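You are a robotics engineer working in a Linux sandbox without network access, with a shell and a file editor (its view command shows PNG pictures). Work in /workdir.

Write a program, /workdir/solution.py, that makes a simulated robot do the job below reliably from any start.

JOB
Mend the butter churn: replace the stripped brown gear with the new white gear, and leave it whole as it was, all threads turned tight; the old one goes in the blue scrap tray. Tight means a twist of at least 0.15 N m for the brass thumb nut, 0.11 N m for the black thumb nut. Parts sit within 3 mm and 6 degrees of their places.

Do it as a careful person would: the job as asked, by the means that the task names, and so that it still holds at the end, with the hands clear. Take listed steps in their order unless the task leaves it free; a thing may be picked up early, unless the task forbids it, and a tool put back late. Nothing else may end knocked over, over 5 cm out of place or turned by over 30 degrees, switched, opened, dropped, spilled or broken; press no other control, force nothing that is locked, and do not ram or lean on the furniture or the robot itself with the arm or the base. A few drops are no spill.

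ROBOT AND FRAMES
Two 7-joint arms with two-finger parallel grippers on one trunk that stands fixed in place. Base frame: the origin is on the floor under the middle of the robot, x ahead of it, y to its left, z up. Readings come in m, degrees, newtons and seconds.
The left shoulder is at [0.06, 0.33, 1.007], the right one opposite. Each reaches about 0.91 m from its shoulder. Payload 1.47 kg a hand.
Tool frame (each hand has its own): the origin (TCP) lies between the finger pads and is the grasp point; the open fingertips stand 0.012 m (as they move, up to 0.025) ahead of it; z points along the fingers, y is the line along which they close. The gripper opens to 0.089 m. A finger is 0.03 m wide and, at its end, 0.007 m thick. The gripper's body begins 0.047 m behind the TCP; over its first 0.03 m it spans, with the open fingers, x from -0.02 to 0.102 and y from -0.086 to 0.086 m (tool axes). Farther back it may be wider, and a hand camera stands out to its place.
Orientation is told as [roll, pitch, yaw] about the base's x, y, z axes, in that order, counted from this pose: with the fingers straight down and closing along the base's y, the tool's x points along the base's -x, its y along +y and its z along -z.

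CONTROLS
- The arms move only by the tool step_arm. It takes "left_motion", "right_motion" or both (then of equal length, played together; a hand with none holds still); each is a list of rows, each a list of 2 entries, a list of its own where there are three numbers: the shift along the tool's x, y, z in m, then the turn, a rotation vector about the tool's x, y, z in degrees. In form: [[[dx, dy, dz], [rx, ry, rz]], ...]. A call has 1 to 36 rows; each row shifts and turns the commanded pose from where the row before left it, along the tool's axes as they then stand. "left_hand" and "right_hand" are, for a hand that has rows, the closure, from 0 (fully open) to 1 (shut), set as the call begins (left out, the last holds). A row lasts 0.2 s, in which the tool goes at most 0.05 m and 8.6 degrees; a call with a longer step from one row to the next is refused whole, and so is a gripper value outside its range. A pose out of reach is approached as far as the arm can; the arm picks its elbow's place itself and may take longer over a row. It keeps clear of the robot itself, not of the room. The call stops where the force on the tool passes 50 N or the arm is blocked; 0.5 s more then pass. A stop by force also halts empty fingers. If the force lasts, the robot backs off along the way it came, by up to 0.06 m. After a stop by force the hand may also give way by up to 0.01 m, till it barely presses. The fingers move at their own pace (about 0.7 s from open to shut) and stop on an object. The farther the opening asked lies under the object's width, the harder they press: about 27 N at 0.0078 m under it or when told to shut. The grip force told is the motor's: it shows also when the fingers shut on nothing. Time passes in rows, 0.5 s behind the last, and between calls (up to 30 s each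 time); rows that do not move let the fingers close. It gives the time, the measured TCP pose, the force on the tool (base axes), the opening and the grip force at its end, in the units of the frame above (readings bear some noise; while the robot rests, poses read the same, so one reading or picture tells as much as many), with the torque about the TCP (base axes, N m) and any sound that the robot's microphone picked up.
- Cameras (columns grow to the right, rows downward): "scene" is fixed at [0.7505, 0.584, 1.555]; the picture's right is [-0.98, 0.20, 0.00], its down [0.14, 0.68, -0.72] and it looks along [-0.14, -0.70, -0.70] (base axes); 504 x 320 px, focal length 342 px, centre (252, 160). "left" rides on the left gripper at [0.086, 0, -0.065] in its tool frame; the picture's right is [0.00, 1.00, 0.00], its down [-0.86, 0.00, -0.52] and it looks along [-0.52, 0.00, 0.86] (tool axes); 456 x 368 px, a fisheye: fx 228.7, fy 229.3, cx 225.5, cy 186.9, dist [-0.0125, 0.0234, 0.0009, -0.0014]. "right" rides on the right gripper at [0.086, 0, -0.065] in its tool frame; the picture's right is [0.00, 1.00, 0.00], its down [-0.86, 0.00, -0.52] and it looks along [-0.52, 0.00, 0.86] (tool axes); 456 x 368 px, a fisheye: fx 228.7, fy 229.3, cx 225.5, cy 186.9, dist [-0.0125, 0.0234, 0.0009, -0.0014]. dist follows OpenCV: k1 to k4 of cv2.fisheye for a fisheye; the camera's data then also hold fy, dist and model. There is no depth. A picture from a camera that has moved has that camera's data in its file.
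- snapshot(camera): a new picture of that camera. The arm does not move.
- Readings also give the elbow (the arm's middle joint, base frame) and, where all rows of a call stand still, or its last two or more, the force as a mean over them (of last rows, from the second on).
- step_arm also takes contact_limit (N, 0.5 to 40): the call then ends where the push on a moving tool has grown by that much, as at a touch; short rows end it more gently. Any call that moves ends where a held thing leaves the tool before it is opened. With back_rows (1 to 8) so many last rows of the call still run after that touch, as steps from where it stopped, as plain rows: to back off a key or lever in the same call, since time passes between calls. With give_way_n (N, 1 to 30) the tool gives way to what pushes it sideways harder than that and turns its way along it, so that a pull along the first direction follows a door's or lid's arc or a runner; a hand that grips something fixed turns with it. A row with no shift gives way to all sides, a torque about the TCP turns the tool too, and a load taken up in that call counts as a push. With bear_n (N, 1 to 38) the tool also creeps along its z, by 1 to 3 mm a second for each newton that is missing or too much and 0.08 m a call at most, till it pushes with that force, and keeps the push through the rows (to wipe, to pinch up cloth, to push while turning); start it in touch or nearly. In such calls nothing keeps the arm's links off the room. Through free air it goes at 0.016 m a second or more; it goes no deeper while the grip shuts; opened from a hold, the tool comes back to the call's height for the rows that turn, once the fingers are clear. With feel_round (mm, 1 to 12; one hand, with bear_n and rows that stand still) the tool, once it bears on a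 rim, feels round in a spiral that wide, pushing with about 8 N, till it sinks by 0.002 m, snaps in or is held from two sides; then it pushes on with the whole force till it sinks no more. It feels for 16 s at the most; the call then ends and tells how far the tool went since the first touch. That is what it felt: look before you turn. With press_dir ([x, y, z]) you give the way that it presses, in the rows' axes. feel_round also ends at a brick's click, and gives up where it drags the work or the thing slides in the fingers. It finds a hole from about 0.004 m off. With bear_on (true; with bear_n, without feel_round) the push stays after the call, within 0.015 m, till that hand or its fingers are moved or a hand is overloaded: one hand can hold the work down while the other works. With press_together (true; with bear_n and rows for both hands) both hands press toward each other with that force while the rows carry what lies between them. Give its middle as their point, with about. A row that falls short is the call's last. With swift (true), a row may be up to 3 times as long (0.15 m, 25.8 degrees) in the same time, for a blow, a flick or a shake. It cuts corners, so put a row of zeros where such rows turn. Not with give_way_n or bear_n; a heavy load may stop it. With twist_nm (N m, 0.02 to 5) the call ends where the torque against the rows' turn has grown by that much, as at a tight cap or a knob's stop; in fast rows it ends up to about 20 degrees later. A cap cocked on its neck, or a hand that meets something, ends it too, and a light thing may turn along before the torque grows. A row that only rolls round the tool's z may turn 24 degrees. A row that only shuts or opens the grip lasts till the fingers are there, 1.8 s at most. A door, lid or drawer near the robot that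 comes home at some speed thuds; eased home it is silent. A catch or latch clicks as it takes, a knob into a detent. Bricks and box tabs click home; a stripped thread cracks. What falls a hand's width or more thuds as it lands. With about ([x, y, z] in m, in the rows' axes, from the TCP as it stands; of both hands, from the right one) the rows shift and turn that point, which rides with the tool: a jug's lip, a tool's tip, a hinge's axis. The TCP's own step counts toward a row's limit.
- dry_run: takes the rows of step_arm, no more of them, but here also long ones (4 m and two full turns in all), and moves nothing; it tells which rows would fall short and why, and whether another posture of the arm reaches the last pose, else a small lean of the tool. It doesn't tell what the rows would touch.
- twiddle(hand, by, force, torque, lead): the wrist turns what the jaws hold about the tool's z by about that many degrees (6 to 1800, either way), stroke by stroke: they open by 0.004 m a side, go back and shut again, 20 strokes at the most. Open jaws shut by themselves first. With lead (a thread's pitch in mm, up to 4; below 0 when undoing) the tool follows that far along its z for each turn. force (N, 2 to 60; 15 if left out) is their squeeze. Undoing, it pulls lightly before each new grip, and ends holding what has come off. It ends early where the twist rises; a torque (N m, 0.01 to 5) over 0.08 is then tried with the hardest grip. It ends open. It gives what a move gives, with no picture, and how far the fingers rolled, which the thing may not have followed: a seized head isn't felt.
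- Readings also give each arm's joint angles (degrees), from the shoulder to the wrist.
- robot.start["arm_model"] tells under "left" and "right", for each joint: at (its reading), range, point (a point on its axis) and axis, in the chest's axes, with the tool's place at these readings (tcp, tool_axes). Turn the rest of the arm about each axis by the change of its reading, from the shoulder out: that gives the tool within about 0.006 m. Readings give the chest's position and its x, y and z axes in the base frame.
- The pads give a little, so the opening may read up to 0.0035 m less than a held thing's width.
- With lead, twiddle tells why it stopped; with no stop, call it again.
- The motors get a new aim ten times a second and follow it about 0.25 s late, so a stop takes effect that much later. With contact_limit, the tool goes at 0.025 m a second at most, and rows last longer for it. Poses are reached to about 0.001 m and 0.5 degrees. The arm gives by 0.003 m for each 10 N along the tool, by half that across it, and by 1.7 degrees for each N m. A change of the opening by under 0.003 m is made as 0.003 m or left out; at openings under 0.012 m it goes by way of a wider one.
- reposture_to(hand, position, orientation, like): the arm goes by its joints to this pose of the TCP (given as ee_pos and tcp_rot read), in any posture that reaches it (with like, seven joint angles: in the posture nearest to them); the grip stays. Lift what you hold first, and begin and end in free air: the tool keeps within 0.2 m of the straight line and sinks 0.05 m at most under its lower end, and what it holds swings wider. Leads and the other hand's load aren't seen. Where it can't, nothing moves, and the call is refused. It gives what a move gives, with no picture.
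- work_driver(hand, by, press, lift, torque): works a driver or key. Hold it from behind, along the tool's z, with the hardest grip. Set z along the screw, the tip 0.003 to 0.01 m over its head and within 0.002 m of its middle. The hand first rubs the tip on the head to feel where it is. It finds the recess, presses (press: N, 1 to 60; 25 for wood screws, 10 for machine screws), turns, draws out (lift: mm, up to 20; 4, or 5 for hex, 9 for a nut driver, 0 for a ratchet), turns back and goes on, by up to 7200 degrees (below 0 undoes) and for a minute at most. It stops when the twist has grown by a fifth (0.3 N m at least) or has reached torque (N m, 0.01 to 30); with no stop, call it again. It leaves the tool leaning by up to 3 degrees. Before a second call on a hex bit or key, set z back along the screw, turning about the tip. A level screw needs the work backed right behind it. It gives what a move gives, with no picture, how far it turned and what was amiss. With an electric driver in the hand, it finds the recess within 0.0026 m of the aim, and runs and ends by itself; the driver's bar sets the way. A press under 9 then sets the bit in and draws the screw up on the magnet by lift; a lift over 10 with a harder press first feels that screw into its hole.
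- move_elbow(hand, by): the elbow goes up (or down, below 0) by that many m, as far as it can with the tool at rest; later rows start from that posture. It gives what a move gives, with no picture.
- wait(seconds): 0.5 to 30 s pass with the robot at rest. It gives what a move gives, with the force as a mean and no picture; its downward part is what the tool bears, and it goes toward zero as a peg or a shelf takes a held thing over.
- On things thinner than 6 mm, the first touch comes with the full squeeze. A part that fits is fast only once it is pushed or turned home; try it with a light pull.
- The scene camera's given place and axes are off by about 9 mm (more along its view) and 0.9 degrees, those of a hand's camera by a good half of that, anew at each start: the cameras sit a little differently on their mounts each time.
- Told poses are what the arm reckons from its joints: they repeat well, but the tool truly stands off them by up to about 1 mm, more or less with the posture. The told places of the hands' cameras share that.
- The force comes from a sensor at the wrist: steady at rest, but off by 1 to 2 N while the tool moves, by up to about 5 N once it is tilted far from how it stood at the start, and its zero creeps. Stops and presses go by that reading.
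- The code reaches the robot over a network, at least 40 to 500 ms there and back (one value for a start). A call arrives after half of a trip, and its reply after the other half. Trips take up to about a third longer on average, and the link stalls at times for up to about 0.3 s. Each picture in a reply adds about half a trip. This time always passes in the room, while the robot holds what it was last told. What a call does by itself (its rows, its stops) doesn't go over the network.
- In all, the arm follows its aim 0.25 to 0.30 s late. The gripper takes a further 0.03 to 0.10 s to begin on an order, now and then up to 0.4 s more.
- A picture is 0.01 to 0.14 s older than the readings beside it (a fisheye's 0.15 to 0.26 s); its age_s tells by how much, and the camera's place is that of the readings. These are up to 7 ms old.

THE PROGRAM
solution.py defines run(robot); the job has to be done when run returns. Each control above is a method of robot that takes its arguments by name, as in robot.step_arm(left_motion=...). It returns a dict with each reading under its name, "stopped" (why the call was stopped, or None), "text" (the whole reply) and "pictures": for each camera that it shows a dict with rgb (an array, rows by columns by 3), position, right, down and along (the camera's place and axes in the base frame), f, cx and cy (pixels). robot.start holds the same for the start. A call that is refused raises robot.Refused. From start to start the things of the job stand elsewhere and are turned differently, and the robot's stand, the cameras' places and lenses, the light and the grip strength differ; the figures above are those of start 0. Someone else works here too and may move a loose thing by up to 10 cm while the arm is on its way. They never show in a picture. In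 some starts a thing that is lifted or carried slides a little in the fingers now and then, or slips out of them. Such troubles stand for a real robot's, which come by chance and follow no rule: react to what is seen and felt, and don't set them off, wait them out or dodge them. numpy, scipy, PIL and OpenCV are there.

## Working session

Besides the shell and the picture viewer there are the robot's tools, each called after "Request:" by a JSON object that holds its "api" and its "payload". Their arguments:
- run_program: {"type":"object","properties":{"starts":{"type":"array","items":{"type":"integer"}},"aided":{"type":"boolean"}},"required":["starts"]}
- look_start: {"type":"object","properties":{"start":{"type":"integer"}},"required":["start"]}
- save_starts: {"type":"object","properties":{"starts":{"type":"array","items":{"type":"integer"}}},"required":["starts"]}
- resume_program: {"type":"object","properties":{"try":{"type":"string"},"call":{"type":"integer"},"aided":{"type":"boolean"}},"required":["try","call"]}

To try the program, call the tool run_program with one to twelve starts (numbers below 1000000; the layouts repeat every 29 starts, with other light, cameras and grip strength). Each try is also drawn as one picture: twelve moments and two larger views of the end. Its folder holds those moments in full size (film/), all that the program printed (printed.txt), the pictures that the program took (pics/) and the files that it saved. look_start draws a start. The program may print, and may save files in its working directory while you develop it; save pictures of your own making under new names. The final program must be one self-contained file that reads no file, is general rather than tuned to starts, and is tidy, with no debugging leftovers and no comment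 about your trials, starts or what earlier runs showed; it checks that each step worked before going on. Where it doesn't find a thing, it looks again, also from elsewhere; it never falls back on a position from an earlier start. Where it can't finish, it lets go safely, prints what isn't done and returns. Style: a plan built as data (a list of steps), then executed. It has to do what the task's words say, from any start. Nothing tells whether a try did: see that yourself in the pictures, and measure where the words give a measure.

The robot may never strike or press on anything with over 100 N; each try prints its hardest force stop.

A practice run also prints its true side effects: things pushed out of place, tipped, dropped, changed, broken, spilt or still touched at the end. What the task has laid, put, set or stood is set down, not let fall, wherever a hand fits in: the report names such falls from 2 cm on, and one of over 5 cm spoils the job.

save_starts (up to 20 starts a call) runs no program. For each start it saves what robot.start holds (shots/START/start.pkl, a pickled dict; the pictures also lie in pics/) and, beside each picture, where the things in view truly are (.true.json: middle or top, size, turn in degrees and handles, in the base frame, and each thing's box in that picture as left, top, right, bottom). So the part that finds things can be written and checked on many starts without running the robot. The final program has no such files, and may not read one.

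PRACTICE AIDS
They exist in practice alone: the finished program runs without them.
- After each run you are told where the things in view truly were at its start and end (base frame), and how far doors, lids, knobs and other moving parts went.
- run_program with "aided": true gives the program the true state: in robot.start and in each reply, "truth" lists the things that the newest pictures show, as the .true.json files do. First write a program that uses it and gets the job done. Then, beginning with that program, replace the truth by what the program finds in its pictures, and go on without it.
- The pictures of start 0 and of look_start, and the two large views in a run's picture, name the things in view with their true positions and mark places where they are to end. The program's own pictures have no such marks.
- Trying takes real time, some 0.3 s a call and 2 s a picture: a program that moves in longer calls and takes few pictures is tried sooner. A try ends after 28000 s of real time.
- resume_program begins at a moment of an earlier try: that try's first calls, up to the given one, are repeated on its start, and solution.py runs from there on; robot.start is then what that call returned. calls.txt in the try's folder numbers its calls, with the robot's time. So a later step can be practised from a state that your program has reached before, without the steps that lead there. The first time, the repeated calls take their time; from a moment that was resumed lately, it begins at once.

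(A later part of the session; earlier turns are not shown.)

```bash
cd /workdir && wc -l src/*.py && cat src/a_head.py src/b_things.py src/c_hand.py
```

```text
  126 src/a_head.py
  135 src/b_things.py
  235 src/c_hand.py
  191 src/d_vision.py
  169 src/e_room.py
  173 src/f_eyes.py
  556 src/g_job.py
   43 src/h_run.py
 1628 total
"""Mends the butter churn: takes it apart, swaps the gear and puts it together again.

Lengths are in m, angles in degrees.  A hand's pose is (x, y, z, yaw, lean x, lean y), where the lean
tells how far the fingers point away from straight down.  A thing's place is (x, y, z of its foot, yaw).
"""
from contextlib import suppress
from dataclasses import dataclass
from itertools import product

import cv2
import numpy as np
from scipy import ndimage
from scipy.optimize import least_squares
from scipy.spatial.transform import Rotation


class Trouble(Exception):
    """A step did not work."""


# ---------------------------------------------------------------- geometry

FINGERS_DOWN = np.diag([-1.0, 1.0, -1.0])
UP = np.array([0.0, 0.0, 1.0])


def norm(v):
    return np.linalg.norm(v, axis=-1)


def unit(v):
    return v / np.maximum(norm(v), 1e-9)[..., None]


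def dot(a, b):
    return np.sum(a * b, -1, keepdims=True)


def wrap(angle, period=360.0):
    return (angle + period / 2) % period - period / 2


def heading(yaw):
    a = np.radians(yaw)
    return np.stack([np.cos(a), np.sin(a), np.zeros_like(a)], -1)


def bearing(v):
    return np.degrees(np.arctan2(v[..., 1], v[..., 0]))


def turned(rotvec):
    return Rotation.from_rotvec(rotvec, degrees=True).as_matrix()


def yawed(yaw):
    return turned(np.multiply.outer(yaw, UP))


def axes_of(pose):
    """The tool's axes, as columns, at one pose or at many."""
    lean = np.stack([pose[..., 5], -pose[..., 4], np.zeros_like(pose[..., 4])], -1)
    return turned(lean) @ yawed(pose[..., 3]) @ FINGERS_DOWN


def pose_of(position, axes, near_yaw):
    z = axes[:, 2]
    lean = unit(z[:2]) * np.degrees(np.arctan2(norm(z[:2]), -z[2]))
    upright = turned([-lean[1], lean[0], 0.0]) @ axes @ FINGERS_DOWN
    return np.r_[position, near_yaw + wrap(bearing(upright[:, 0]) - near_yaw), lean]


def tool_pose(position, yaw, tilt=0.0):
    """Poses with a level closing line; a tilt swings the fingers toward the camera's side."""
    yaw = np.asarray(yaw, float)
    lean = -np.asarray(tilt, float)[..., None] * heading(yaw)[..., :2]
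    return np.concatenate([position, yaw[..., None], lean], -1)


def shifted(pose, dx=0.0, dy=0.0, dz=0.0, yaw=0.0):
    return pose + np.array([dx, dy, dz, yaw, 0.0, 0.0])


def point_of(place, x=0.0, z=0.0):
    """The point x along a thing's own axis and z over its foot."""
    return place[..., :3] + x * heading(place[..., 3]) + z * UP


def placed(points, place):
    """Points of a thing's frame in the base frame."""
    return points @ yawed(place[3]).T + place[:3]


def backed(poses, distance):
    """The poses drawn back along their fingers."""
    return poses - distance * np.concatenate([axes_of(poses)[..., 2], np.zeros_like(poses[..., :3])], -1)


def grid(low, high, cell, z=0.0):
    x, y = (np.arange(a, b, cell) for a, b in zip(low[:2], high[:2]))
    return np.stack(np.broadcast_arrays(x[:, None], y[None], z), -1)


def ramp(value, low, high):
    return np.clip((value - low) / (high - low), 0, 1)


def bell(value, spread):
    return np.exp(-0.5 * (value / spread) ** 2)


def sampled(poses, step, turn):
    """Poses along the straight legs between the given ones, without the first."""
    out = []
    for a, b in zip(poses, poses[1:]):
        angle = np.hypot(b[3] - a[3], norm(b[4:] - a[4:]))
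        count = int(np.ceil(max(norm(b[:3] - a[:3]) / step, angle / turn, 1e-6)))
        out += [a + (b - a) * (i + 1) / count for i in range(count)]
    return np.array(out)


def tips_ahead(opening):
    """How far the fingertips stand ahead of the TCP."""
    return float(np.interp(opening, [0.0, 0.022, 0.036, 0.06, 0.089], [0.0247, 0.025, 0.0243, 0.0212, 0.0126]))


# ---------------------------------------------------------------- the things of the job


@dataclass(frozen=True)
class Solid:
    """An upright prism with rounded corners; its middle lies x along the thing's own axis."""
    x: float
    length: float
    width: float
    corner: float
    bottom: float
    top: float

    def outline(self, spacing):
        """Points round its outline, and their outward normals."""
        a, b, r = self.length / 2 - self.corner, self.width / 2 - self.corner, self.corner
        corners = np.array([(a, -b, 0), (a, b, 0), (-a, b, 0), (-a, -b, 0), (a, -b, 0)])
        points, normals = [], []
        for k, (start, end) in enumerate(zip(corners, corners[1:])):
            side, arc = (int(np.ceil(length / spacing - 1e-6)) for length in (norm(end - start), np.pi / 2 * r))
            points += [start + (end - start) * (i + 0.5) / side for i in range(side)] + [end] * arc
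            normals += [90.0 * k] * side + [90.0 * (k + (i + 0.5) / arc) for i in range(arc)]
        normals = heading(np.array(normals))
        return np.array(points) + r * normals + [self.x, 0.0, 0.0], normals

    def shell(self, spacing):
        ring = self.outline(spacing)[0]
        return np.vstack([ring + self.bottom * UP, ring + self.top * UP])

    def distance(self, points):
        """Signed distance of points that are given in the thing's frame."""
        x = np.abs(points[..., 0] - self.x) - self.length / 2 + self.corner
        y = np.abs(points[..., 1]) - self.width / 2 + self.corner
        flat = np.hypot(np.maximum(x, 0), np.maximum(y, 0)) + np.minimum(np.maximum(x, y), 0) - self.corner
        high = np.maximum(points[..., 2] - self.top, self.bottom - points[..., 2])
        return np.hypot(np.maximum(flat, 0), np.maximum(high, 0)) + np.minimum(np.maximum(flat, high), 0)


def cylinder(diameter, bottom, top, x=0.0):
    return Solid(x, diameter, diameter, diameter / 2, bottom, top)


@dataclass(frozen=True)
class Mark:
    """A coloured piece of a thing, as the cameras see it."""
    solid: Solid
    colour: str
    weight: float = 1.0     # its part in the thing's score; below 0 where the colour is missing
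    edge: str = "solid"     # the edge that stands out: all the "solid", its "far" side, its "top" face, or none


@dataclass(frozen=True)
class Lie:
    """A way in which a part can come to rest: spun about its own z, then tipped over toward its x."""
    tip: float
    spin: float = 0.0
    grip: tuple = (0.0, 0.0, 0.0)       # where the fingers take it then, in its own frame


@dataclass(eq=False)
class Thing:
    name: str
    solids: tuple
    marks: tuple
    round: bool = False
    width: float = 0.0      # between the fingers, which take it round its own origin
    grip_z: float = 0.0     # height of the TCP over its foot
    slack: float = 0.012    # how far it can slide down between the fingers
    seat: tuple = ()        # x and z of its foot on the churn
    lift: float = 0.0       # how far it rises from its seat till it is free
    face: tuple = ()        # x and z of a point of its top that fingertips can touch
    lies: tuple = ()        # how it can lie after a fall, other than on its foot
    pitch: float = 0.0
    tight: float = 0.0
    where: str = "churn"    # or "table", "hand", "tray", "lost"
    place: np.ndarray = None

    @property
    def height(self):
        return max(solid.top for solid in self.solids)

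    @property
    def tall(self):
        return self.height > 2 * self.radius

    @property
    def radius(self):
        return max(abs(solid.x) + solid.length / 2 for solid in self.solids)

    def shell(self, spacing):
        return np.vstack([solid.shell(spacing) for solid in self.solids])

    def distance(self, points):
        points = (points - self.place[:3]) @ yawed(self.place[3])
        return np.min([solid.distance(points) for solid in self.solids], 0)


STUD_X, POST_X = -0.0315, 0.0315
JAR, LID = Solid(0.0, 0.116, 0.116, 0.025, 0.0, 0.135), cylinder(0.098, 0.135, 0.154)
HOUSING = Solid(0.0065, 0.108, 0.058, 0.011, 0.154, 0.172)
COVERED = Solid(0.0065, 0.108, 0.058, 0.011, 0.172, 0.182)
HANDLE = Solid(-0.092, 0.07, 0.018, 0.0, 0.15, 0.168)
STUD, POST = cylinder(0.005, 0.182, 0.191, STUD_X), cylinder(0.006, 0.172, 0.230, POST_X)
TRAY, TRAY_FLOOR = Solid(0.0, 0.11, 0.09, 0.014, 0.0, 0.022), 0.004
DISC, SHAFT = cylinder(0.047, 0.0, 0.008), cylinder(0.0205, 0.008, 0.045)
SQUARE = Solid(0.0, 0.014, 0.014, 0.0, 0.045, 0.060)
COVER = Solid(0.0, 0.108, 0.058, 0.011, 0.0, 0.010)
HUB, ARM = cylinder(0.03, 0.0, 0.019), Solid(0.036, 0.042, 0.014, 0.0, 0.0, 0.009)
KNOB = cylinder(0.02, 0.012, 0.042, 0.067)
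BRASS, BLACK = cylinder(0.024, 0.0, 0.015), cylinder(0.025, 0.0, 0.016)


def make_things():
    gear = dict(solids=(DISC, SHAFT, SQUARE), round=True, width=0.0205, grip_z=0.046, slack=0.024,
                seat=(POST_X, 0.160), lift=0.070, face=(0.0, SQUARE.top), lies=(Lie(108.0, 0.0, (0.0, 0.0, 0.035)),))
    bore = Mark(cylinder(0.0093, SQUARE.top, SQUARE.top), "black", 0.0, "top")
    nut = dict(round=True, grip_z=0.028, lift=0.009, lies=(Lie(90.0, 0.0, (0.0, 0.0, 0.008)),))
    by_knob = (KNOB.x, 0.0, 0.03)
    things = [
        Thing("churn", (JAR, LID, HOUSING, HANDLE, STUD, POST), (), width=0.058, grip_z=0.184, where="table"),
        Thing("tray", (TRAY,), (Mark(TRAY, "blue"),), where="table"),
        Thing("white gear", marks=(Mark(DISC, "grey"), bore), where="table", **gear),
        Thing("brown gear", marks=(Mark(DISC, "amber"), bore), **gear),
        Thing("cover", (COVER,), (Mark(COVER, "red"), Mark(cylinder(0.016, 0.0, 0.005, 0.025), "red", -0.2, "")),
              width=0.058, grip_z=0.0235, slack=0.009, seat=(HOUSING.x, HOUSING.top), lift=0.058,
              face=(-0.011, COVER.top)),
        Thing("crank", (HUB, ARM, KNOB), (Mark(HUB, "grey", 0.5, "top"), Mark(ARM, "grey", 0.3, "top"),
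                                          Mark(KNOB, "amber", 0.4)),
              width=0.03, grip_z=0.028, seat=(POST_X, 0.202), lift=0.028, face=(0.0, HUB.top),
              lies=(Lie(90.0, 90.0, by_knob), Lie(90.0, -90.0, by_knob), Lie(160.0, 180.0, (0.0, 0.0, 0.01)))),
        Thing("brass nut", (BRASS,), (Mark(BRASS, "brass"),), width=0.024, seat=(STUD_X, 0.182),
              face=(0.0, BRASS.top), pitch=0.0008, tight=0.15, **nut),
        Thing("black nut", (BLACK,), (Mark(BLACK, "black"),), width=0.025, seat=(POST_X, 0.221),
              face=(0.0, BLACK.top), pitch=0.001, tight=0.11, **nut)]
    return {thing.name: thing for thing in things}
# ---------------------------------------------------------------- a hand and its arm

FULL_OPENING = 0.0888
STILL = [[0.0, 0.0, 0.0], [0.0, 0.0, 0.0]]
CAMERA_AT = np.array([0.086, 0.0, -0.065])
WRIST_RANGE = 155.0
BULGE = (0.085, 0.047)      # offset and radius with which the forearm stands out sideways at elbow and wrist
ELBOW_ROOM = 0.018
NO_LOAD = np.zeros((0, 4))


def load_of(thing, place, pose):
    """Small balls, in the tool's axes, round a thing that is held at this pose."""
    points = (placed(thing.shell(0.012), place) - pose[:3]) @ axes_of(pose)
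    return np.c_[points, np.full(len(points), 0.001)]


class Hand:
    """Moves one hand, keeps track of its commanded pose and knows the arm's shape."""

    def __init__(self, robot, side):
        self.robot, self.side, self.reply = robot, side, robot.start
        self.sign = 1.0 if side == "left" else -1.0
        self.model = robot.start["arm_model"][side]
        self.chest = np.array(robot.start["chest position"])
        points, tcp = np.array(self.model["point"]), np.array(self.model["tcp"])
        self.shoulder = points[0] + self.chest
        self.upper, self.fore = norm(points[3] - points[0]), norm(points[4] - points[3])
        self.length = float((tcp - points[4]) @ np.array(self.model["tool_axes"][2]))
        self.offset = np.sqrt(norm(tcp - points[4]) ** 2 - self.length ** 2)
        self.rest = tool_pose(np.r_[self.shoulder[:2] + [0.33, -0.05 * self.sign], self.shoulder[2] + 0.12], 180.0)
        self.aim = self.rest.copy()
        self.aim = self.pose
        self.mount, self.calibrated = np.zeros(7), False
        self.held, self.hold, self.way, self.load = None, None, None, NO_LOAD

    def reading(self, name):
        return np.array(self.reply[f"{self.side}_{name}"], float)

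    @property
    def pose(self):
        axes = Rotation.from_euler("xyz", self.reading("tcp_rot"), degrees=True).as_matrix() @ FINGERS_DOWN
        return pose_of(self.reading("ee_pos"), axes, self.aim[3])

    @property
    def opening(self):
        return float(self.reading("gripper_width"))

    def outward(self, position):
        """The yaw at which the wrist is in the middle of its range, with the camera facing the robot."""
        return 180.0 + bearing(position[..., :3] - self.shoulder)

    def wrist_yaw(self, position, yaw):
        middle = self.outward(position)
        return middle + wrap(yaw - middle)

    def take(self, thing, way):
        """Notes where in the hand a thing lies, from its place and the hand's pose."""
        pose = self.pose
        self.held, self.way, thing.where = thing, way, "hand"
        self.hold = np.r_[(thing.place[:3] - pose[:3]) @ yawed(pose[3]), thing.place[3] - pose[3]]
        self.load = load_of(thing, thing.place, pose)

    def give_up(self, where):
        """Notes that the held thing is now elsewhere, at the place where the hand has it."""
        self.held.place, self.held.where = self.held_place, where
        self.held, self.load = None, NO_LOAD

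    @property
    def held_place(self):
        pose = self.pose
        return np.r_[placed(self.hold[:3], pose), pose[3] + self.hold[3]]

    def pose_for(self, place, yaw):
        """The pose, at a yaw of the hand, that brings the held thing's foot to a place."""
        return tool_pose(place[:3] - yawed(yaw) @ self.hold[:3], yaw, self.way.tilt)

    def play(self, rows, opening=None, **options):
        if opening is not None:
            options[f"{self.side}_hand"] = float(np.clip(1 - opening / FULL_OPENING, 0, 1))
        self.reply = self.robot.step_arm(**{f"{self.side}_motion": rows}, **options)
        return self.reply["stopped"]

    def move(self, *poses, step=0.035, turn=8.0, settle=0, opening=None, **options):
        """Goes through the poses; tells why it stopped, if it did.  Rows are cut to the robot's resolution."""
        targets = sampled([self.aim, *poses], step, turn)
        for first in range(0, len(targets), 32):
            chunk, rows = targets[first:first + 32], []
            start, position, axes = self.aim, self.aim[:3], axes_of(self.aim)
            for target in chunk:
                shift = np.round(axes.T @ (target[:3] - position), 4)
                rotvec = np.round(Rotation.from_matrix(axes.T @ axes_of(target)).as_rotvec(degrees=True), 1)
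                position, axes = position + axes @ shift, axes @ turned(rotvec)
                rows.append([shift.tolist(), rotvec.tolist()])
            last = first + 32 >= len(targets)
            stopped = self.play(rows + [STILL] * (settle if last else 0), opening, **options)
            self.aim = pose_of(position, axes, chunk[-1][3])
            if stopped:
                self.resume_from(np.vstack([start, chunk]))
                return stopped
            if last and not options:
                error = self.pose - self.aim
                astray = norm(error[:3]) > 0.003 or norm(error[3:]) > 1.5
                self.aim = self.aim + error * (1.0 if astray else 0.3 if settle else 0.0)
        return None

    def resume_from(self, path):
        """After a stop the commanded pose lies on the path as far as the tool got, or is the measured one."""
        path = sampled(list(path), 0.0002, 1.0)
        self.aim = path[np.argmin(norm(path[:, :3] - self.reading("ee_pos")))]
        if "row's line" not in self.reply["text"] or norm(self.aim[:3] - self.pose[:3]) > 0.003:
            self.aim = self.pose

    def feel(self, dz, force, step=0.003):
        """Goes up or down slowly; tells whether it met something."""
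        return bool(self.move(shifted(self.aim, dz=dz), step=step, contact_limit=force))

    def grip(self, opening):
        self.play([STILL], opening)
        return self.opening

    def comply(self, rows, **options):
        """Stands for so many rows and gives way to what the fingers close on or push in."""
        self.play([STILL] * rows, give_way_n=1, **options)
        self.aim = self.pose

    def roll(self, yaw, rate=23.0, settle=0, **options):
        """Rolls the upright hand to a yaw; tells whether it was stopped."""
        count = int(np.ceil(abs(yaw - self.aim[3]) / rate)) or 1
        turns = np.diff(np.round(np.linspace(0, self.aim[3] - yaw, count + 1), 1))
        rows = [[[0.0, 0.0, 0.0], [0.0, 0.0, float(turn)]] for turn in turns]
        before = self.reading("joint angles")[6]
        stopped = self.play(rows + [STILL] * settle, **options)
        if stopped or options:
            self.aim = shifted(self.aim, yaw=self.sign * (self.reading("joint angles")[6] - before))
            self.aim = self.pose    # its yaw counts whole turns as the wrist's joint does
        else:
            self.aim = shifted(self.aim, yaw=-turns.sum())
        return bool(stopped)

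    def chain(self, joints, pose):
        """At these joint angles: a point on each joint's axis, the axes, the TCP, and its way and turn to a pose."""
        turn, shift, points, axes = np.eye(3), self.chest, [], []
        for angle, at, point, axis in zip(joints, *(np.array(self.model[k]) for k in ("at", "point", "axis"))):
            points, axes = points + [turn @ point + shift], axes + [turn @ axis]
            step = turned(unit(axis) * (angle - at))
            turn, shift = turn @ step, turn @ (point - step @ point) + shift
        tcp, tool = turn @ self.model["tcp"] + shift, turn @ np.array(self.model["tool_axes"]).T
        miss = np.r_[pose[:3] - tcp, Rotation.from_matrix(axes_of(pose) @ tool.T).as_rotvec()]
        return np.array(points), np.array(axes), tcp, miss

    def posture(self, pose, twist, near):
        """The joint angles, near the given ones, that reach a pose with the upper arm's joint at a twist."""
        return least_squares(lambda joints: np.r_[self.chain(joints, pose)[3], 1e-3 * (joints[2] - twist)], near).x

    def reposture(self, pose, joints):
        angles = Rotation.from_matrix(axes_of(pose) @ FINGERS_DOWN).as_euler("xyz", degrees=True)
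        self.reply = self.robot.reposture_to(hand=self.side, position=pose[:3].tolist(), orientation=angles.tolist(),
                                             like=joints.tolist())
        self.aim = pose.copy()
        if norm(self.pose[:3] - pose[:3]) > 0.01:
            self.aim = self.pose
            raise Trouble(f"the {self.side} arm did not get into its posture")

    def straighten(self):
        """Goes to the rest pose with the elbow up, in the plane of shoulder and wrist."""
        self.reposture(self.rest, self.posture(self.rest, 0.0, [0.0, -10.0, 0.0, 110.0, 0.0, 80.0, 0.0]))

    def elbow_room(self, joints, poses, wall):
        """How far the forearm stays from the side wall, and the elbow from swinging wide, along these poses.

        The robot follows them with the least motion of its joints.
        """
        room = np.inf
        for pose in poses:
            points, axes, tcp, miss = self.chain(joints, pose)
            joints = joints + np.degrees(np.linalg.pinv(np.c_[np.cross(axes, tcp - points), axes].T, 0.005) @ miss)
            bulges = (points + BULGE[0] * self.sign * axes)[[3, 5]]
            aside = (points[3] - self.shoulder) @ unit(np.cross(UP, points[5] - self.shoulder))
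            room = min(room, bulges[:, 1].min() - BULGE[1] - wall, 0.18 - abs(aside))
        return room

    def set_elbow(self, path, wall):
        """Turns the elbow about the resting tool first, if it would swing too far on a path."""
        poses, joints = sampled([self.aim, *path, path[-1]], 0.02, 5.0), self.reading("joint angles")
        room = self.elbow_room(joints, poses, wall)
        print("   elbow", round(room, 3))
        if room < ELBOW_ROOM:
            postures = [self.posture(self.aim, twist, joints) for twist in joints[2] / 2 + np.arange(-40, 41, 10)]
            rooms = [min(self.elbow_room(posture, poses, wall), ELBOW_ROOM + 0.01) - abs(posture[2] - joints[2]) / 2e4
                     for posture in postures]
            print("   rooms", np.array(rooms), joints)
            if max(rooms) > room + 0.003:
                with suppress(self.robot.Refused):
                    self.reposture(self.aim, postures[np.argmax(rooms)])
                room = self.elbow_room(self.reading("joint angles"), poses, wall)
                print("   elbow now", round(room, 3), self.reading("joint angles"))
        return room

    def limbs(self, poses):
        """For many poses: how much reach is to spare, the wrist, the forearm's way and the wrist's outer side."""
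        z = axes_of(poses)[:, :, 2]
        flange = poses[:, :3] - self.length * z
        forearm, side = unit(flange - self.shoulder) - 0.25 * UP, unit(np.cross(UP, flange - self.shoulder))
        for _ in range(4):
            hinge = np.cross(forearm, z)
            hinge = unit(hinge * np.sign(dot(hinge, side)) + 0.15 * (side - z * dot(side, z)))
            wrist = flange - self.offset * np.cross(z, hinge)
            span = norm(wrist - self.shoulder)
            line = (wrist - self.shoulder) / span[:, None]
            cosine = (self.fore ** 2 + span ** 2 - self.upper ** 2) / (2 * self.fore * span)
            dip = (np.arccos(np.clip(cosine, -1, 1)) + 0.22)[:, None]
            forearm = line * np.cos(dip) - unit(UP - line * line[:, 2:]) * np.sin(dip)
        awkward = (dot(hinge, side)[:, 0] < 0.5) | (np.abs(poses[:, 3] - self.outward(poses)) > WRIST_RANGE + 10)
        return np.where(awkward, -1.0, self.upper + self.fore - span), wrist, forearm, self.sign * hinge

    def spheres(self, poses, opening, load):
        """For many poses: the reach to spare and balls that enclose arm, hand and load (in tool axes)."""
        spare, wrist, forearm, outer = self.limbs(poses)
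        tip, half = tips_ahead(opening), opening / 2
        balls = [(0.093, 0, -0.075, 0.026), (0.06, 0, -0.105, 0.015), (-0.045, 0, -0.11, 0.027),
                 (0, 0, -0.17, 0.045), (0, 0, -0.21, 0.045), (0, 0, -0.25, 0.045), *load]
        for s in (1, -1):
            balls += [(x, s * (half + 0.004), tip - back, 0.008) for x in (-0.008, 0.008) for back in (0.008, 0.026)]
            balls += [(0, s * (half + 0.016), -0.03, 0.018), (0, s * (0.046 + half / 2), -0.058, 0.018),
                      (0, s * 0.02, -0.08, 0.036), (0, s * 0.015, -0.12, 0.04)]
        balls = np.array(balls, float)
        centres = poses[:, None, :3] + np.einsum("nij,kj->nki", axes_of(poses), balls[:, :3])
        arm = np.array([(0, -0.015, 0.048), (0, 0.04, 0.05), (0, *BULGE), (0.06, 0.09, 0.035), (0.12, 0.075, 0.035),
                        (0.18, 0.035, 0.048), (0.25, 0, 0.056), (0.32, 0, 0.058), (self.fore, *BULGE)])
        limbs = wrist[:, None] - arm[:, :1] * forearm[:, None] + arm[:, 1:2] * outer[:, None]
        link = (wrist + poses[:, :3] - 0.18 * axes_of(poses)[:, :, 2])[:, None] / 2
        return spare, np.concatenate([centres, limbs, link], 1), np.r_[balls[:, 3], arm[:, 2], 0.045]
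```

```bash
cd /workdir && cat src/e_room.py
```

```text
# ---------------------------------------------------------------- room to move

CELL = 0.005
MAP_LOW, MAP_HIGH = np.array([0.25, -1.0]), np.array([1.3, 1.0])
MARGIN = 0.015          # wanted between the arm and everything else
ROOMY = 0.012           # needed where the place can be chosen
LEAST_GAP = 0.003
ALL_ROUND = np.arange(0.0, 360.0, 10.0)


@dataclass(frozen=True)
class Grip:
    """A way to hold a thing: with the fingers tilted, and drawn back so that only their tips take it."""
    hand: Hand
    tilt: float = 0.0
    back: float = 0.0

    @property
    def reach(self):
        """About how far from the shoulder it has a thing on the table."""
        return self.hand.upper + self.hand.fore + self.hand.offset - 0.012 + 0.22 * np.sin(np.radians(self.tilt))


class Room:
    """The table top and what stands on and round it; finds poses and paths that keep clear."""

    def __init__(self, things):
        self.things = things
        self.table_z = self.inland = self.open = self.wall = None

    def cells(self):
        return grid(MAP_LOW, MAP_HIGH, CELL, self.table_z)

    def map_table(self, views):
        """Takes the wood that the views show for the table top.  Behind and beside it things may stand."""
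        cells = self.cells()
        wood = np.max([view.plan("wood", cells) for view in views], 0) > 0.5
        labels, _ = ndimage.label(ndimage.binary_opening(wood, iterations=4))
        table = (labels == 1 + np.argmax(np.bincount(labels.ravel())[1:])).astype(np.uint8)
        hull = cv2.fillConvexPoly(np.zeros_like(table), cv2.convexHull(cv2.findNonZero(table)), 1)
        for thing in self.standing():
            table[norm(cells[..., :2] - thing.place[:2]) < thing.radius + 0.025] = 1
        table = ndimage.binary_fill_holes(table & hull)
        beside = ~table.any(0) & table.any(1)[:, None]
        blocked = ~table & (np.maximum.accumulate(table, 0) | beside)
        self.inland = CELL * ndimage.distance_transform_edt(table)
        self.open = CELL * (ndimage.distance_transform_edt(~blocked) - ndimage.distance_transform_edt(blocked))
        self.wall = cells[0, table.sum(0) > 20, 1].min()

    @staticmethod
    def read(field, points):
        index = (points[..., :2] - MAP_LOW) / CELL
        return ndimage.map_coordinates(field, [index[..., 0], index[..., 1]], order=1, mode="nearest")

    def standing(self, ignore=()):
        return [thing for thing in self.things.values()
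                if thing.place is not None and thing.where not in ("hand", "lost") and thing not in ignore]

    def gaps(self, hand, poses, opening, load, ignore=()):
        """For many poses: how far arm, hand and load stay from everything, and from the end of the reach."""
        spare, centres, radii = hand.spheres(poses, opening, load)
        height, fine = centres[..., 2] - self.table_z, radii < 0.01       # fingertips and load may touch the table
        board = 0.94 * self.read(self.open, centres - 0.35 * height[..., None] * [1.0, 0.0, 0.0])
        gap = np.min([np.maximum(board, height - 0.3), centres[..., 1] - self.wall, height + 0.05 * fine], 0)
        for thing in self.standing(ignore):
            near = norm(centres - thing.place[:3] - thing.height / 2 * UP) < thing.radius + thing.height / 2 + 0.1
            gap[near] = np.minimum(gap[near], thing.distance(centres[near]))
        return np.minimum(np.minimum((gap - radii).min(1), 3 * spare), 0.05)

    def access(self, hand, poses, thing, load=NO_LOAD):
        """The gaps of open fingers that come down on a thing, or leave it, at these poses."""
        opening, tray = wide_for(thing), self.things["tray"]
        ignore = [thing, tray] if norm(poses[0, :2] - tray.place[:2]) < 0.02 else [thing]
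        ways = np.vstack([poses, backed(poses, 0.03), backed(poses, 0.06), shifted(poses, dz=0.03)])
        return self.gaps(hand, ways, opening, load, ignore).reshape(4, -1).min(0)

    def route(self, hand, goal, opening, ignore=()):
        """Poses that lead the hand to the goal by a short and clear way, or None."""
        def gaps(poses):
            return self.gaps(hand, poses, opening, hand.load, ignore)

        def vias(pose):
            inward = unit((hand.shoulder - pose[:3]) * [1, 1, 0])
            heights = {max(pose[2], z) for z in (pose[2] + 0.02, *(self.table_z + np.arange(0.12, 0.45, 0.06)))}
            poses = np.array([np.r_[(pose[:3] + pull * inward)[:2], z, pose[3:]]
                              for z in sorted({pose[2], *heights}) for pull in (0.0, 0.04, 0.09, 0.16)])
            return [0] + [k for k in np.flatnonzero(gaps(poses) > LEAST_GAP) if k], poses

        def length(a, b):
            return max(norm(b[:3] - a[:3]), 0.002 * norm(b[3:] - a[3:])) + 0.3 * norm(b[:3] - a[:3])

        def penalty(a, b):
            key = (a.tobytes(), b.tobytes())
            if key not in known:
                poses = sampled([a, b], 0.01, 6.0)
                gap = gaps(poses)
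                away = np.stack([norm(poses[:, :3] - end[:3]) for end in (start, goal)], 1)
                need = np.minimum(MARGIN, np.min(ends - 0.001 + 0.2 * away, 1))
                risky = np.any(gap < np.minimum(need, LEAST_GAP))
                off_table = (self.read(self.inland, poses) < 0.02).mean() * length(a, b) * (hand.held is not None)
                known[key] = np.inf if risky else 40 * np.max(need - gap, initial=0) + 2 * off_table
            return known[key]

        start, known, best = hand.aim, {}, (np.inf, None)
        ends = gaps(np.array([start, goal]))
        (firsts, leaving), (seconds, arriving) = vias(start), vias(goal)
        paths = [[start, leaving[i], arriving[k], goal] for i, k in product(firsts, seconds)]
        for cost, path in sorted(((sum(map(length, p, p[1:])), p) for p in paths), key=lambda pair: pair[0]):
            for a, b in [path[:2], path[2:], path[1:3]]:
                cost += penalty(a, b) if cost < best[0] else 0.0
            best = min(best, (cost, path[1:]), key=lambda pair: pair[0])
        return best[1]

    def viewpoint(self, hand, thing, points, yaw, height):
        """A pose, near a yaw, from which the hand's camera sees these points of a thing from about overhead."""
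        target = (points.min(0) + points.max(0)) / 2
        radial = unit((target - hand.shoulder) * [1, 1, 0])
        turn, lean, aside, back, extra = np.array(list(product(
            np.arange(-90, 91, 22.5), (0, 12, 24, 36), (0.02, 0.05, 0.09), (0, 0.04, 0.09, 0.15), (0, 0.04)))).T
        poses = np.c_[np.zeros((len(turn), 3)), hand.wrist_yaw(target, yaw + turn), lean[:, None] * radial[:2]]
        offset = -aside[:, None] * heading(poses[:, 3]) - back[:, None] * radial
        eyes = target + offset + (height + extra)[:, None] * UP
        poses[:, :3] = eyes - axes_of(poses) @ CAMERA_AT
        rays = np.einsum("nki,nij->nkj", points - eyes[:, None], axes_of(poses))
        angles = np.degrees(np.arctan2(-rays[..., 0], rays[..., 2]))
        cut = np.mean((angles < -11) | (angles > free_view(hand) - 2) | (np.abs(rays[..., 1]) > rays[..., 2]), 1)
        sight = points[None, ::4, None] + np.linspace(0, 1, 12)[:, None] * (eyes[:, None] - points[::4])[:, :, None]
        others = [t for t in self.standing([thing]) if thing.where != "churn" and t.name == "churn"]
        hidden = sum(np.any(t.distance(sight) < 0.012, 2).mean(1) for t in others)
        cost = 8 * (cut + hidden) + 10 * norm(offset) + lean / 40 + np.abs(turn) / 60 + 5 * extra
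        cost[self.gaps(hand, poses, hand.opening, hand.load) < MARGIN] = np.inf
        if not np.isfinite(cost.min()):
            raise Trouble(f"the {hand.side} hand can't get a view of the {thing.name}")
        return poses[np.argmin(cost)]

    def grasp(self, grip, thing, place, need=ROOMY, yaws=ALL_ROUND):
        """The best pose with which a grip takes or leaves a thing at a place, and the room there; else None."""
        hand, yaws = grip.hand, grip.hand.wrist_yaw(place, np.asarray(yaws, float))
        poses = tool_pose(np.tile(point_of(place, z=thing.grip_z), (len(yaws), 1)), yaws, np.full(len(yaws), grip.tilt))
        poses = backed(poses, grip.back)
        tips = tips_ahead(thing.width) * np.cos(np.radians(grip.tilt)) + 0.015 * abs(np.sin(np.radians(grip.tilt)))
        poses[:, 2] = np.maximum(poses[:, 2], place[2] + tips + 0.002)
        gaps = self.access(hand, poses, thing, hand.load if hand.held is thing else NO_LOAD)
        best = np.argmax(np.minimum(gaps, 0.03) - np.abs(yaws - hand.outward(place)) / 18000 - (gaps < need))
        return (poses[best], min(gaps[best], 0.03)) if gaps[best] >= need else (None, 0.0)

    def spots(self, thing, near, grips):
        """Free places on the table that these grips may reach, the best first."""
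        spots = self.cells()[::3, ::3].reshape(-1, 3)
        inland = self.read(self.inland, spots) - 0.6 * thing.radius
        spare = np.min([grip.reach - norm(spots[:, :2] - grip.hand.shoulder[:2]) for grip in grips], 0)
        cost = 0.5 * norm(spots[:, :2] - near[:2]) + 2 * np.maximum(0.05 - inland, 0) + 2 * np.maximum(0.035 - spare, 0)
        cost[(inland < 0.02) | (spare < 0)] = np.inf
        for other in self.standing([thing]):
            distance = np.min([other.distance(spots + z * UP) for z in (0.0, 0.16)], 0) - 0.6 * thing.radius
            wanted = 0.1 if other.height > 0.05 else 0.05
            cost += np.where(distance > 0.025, 2 * np.maximum(wanted - distance, 0), np.inf)
        best = np.argsort(cost)[:np.isfinite(cost).sum()]
        return np.c_[spots, np.zeros(len(spots))][np.r_[best[:80], best[80::3]]]


def wide_for(thing):
    return min(thing.width + 0.026, 0.086)


def free_view(hand):
    """The angle from the fingers' direction up to which neither they nor their load hide the view."""
    rays = hand.load[:, :3] - CAMERA_AT
    return float(np.min(np.degrees(np.arctan2(-rays[:, 0], rays[:, 2])) - 2, initial=FREE_VIEW))
```

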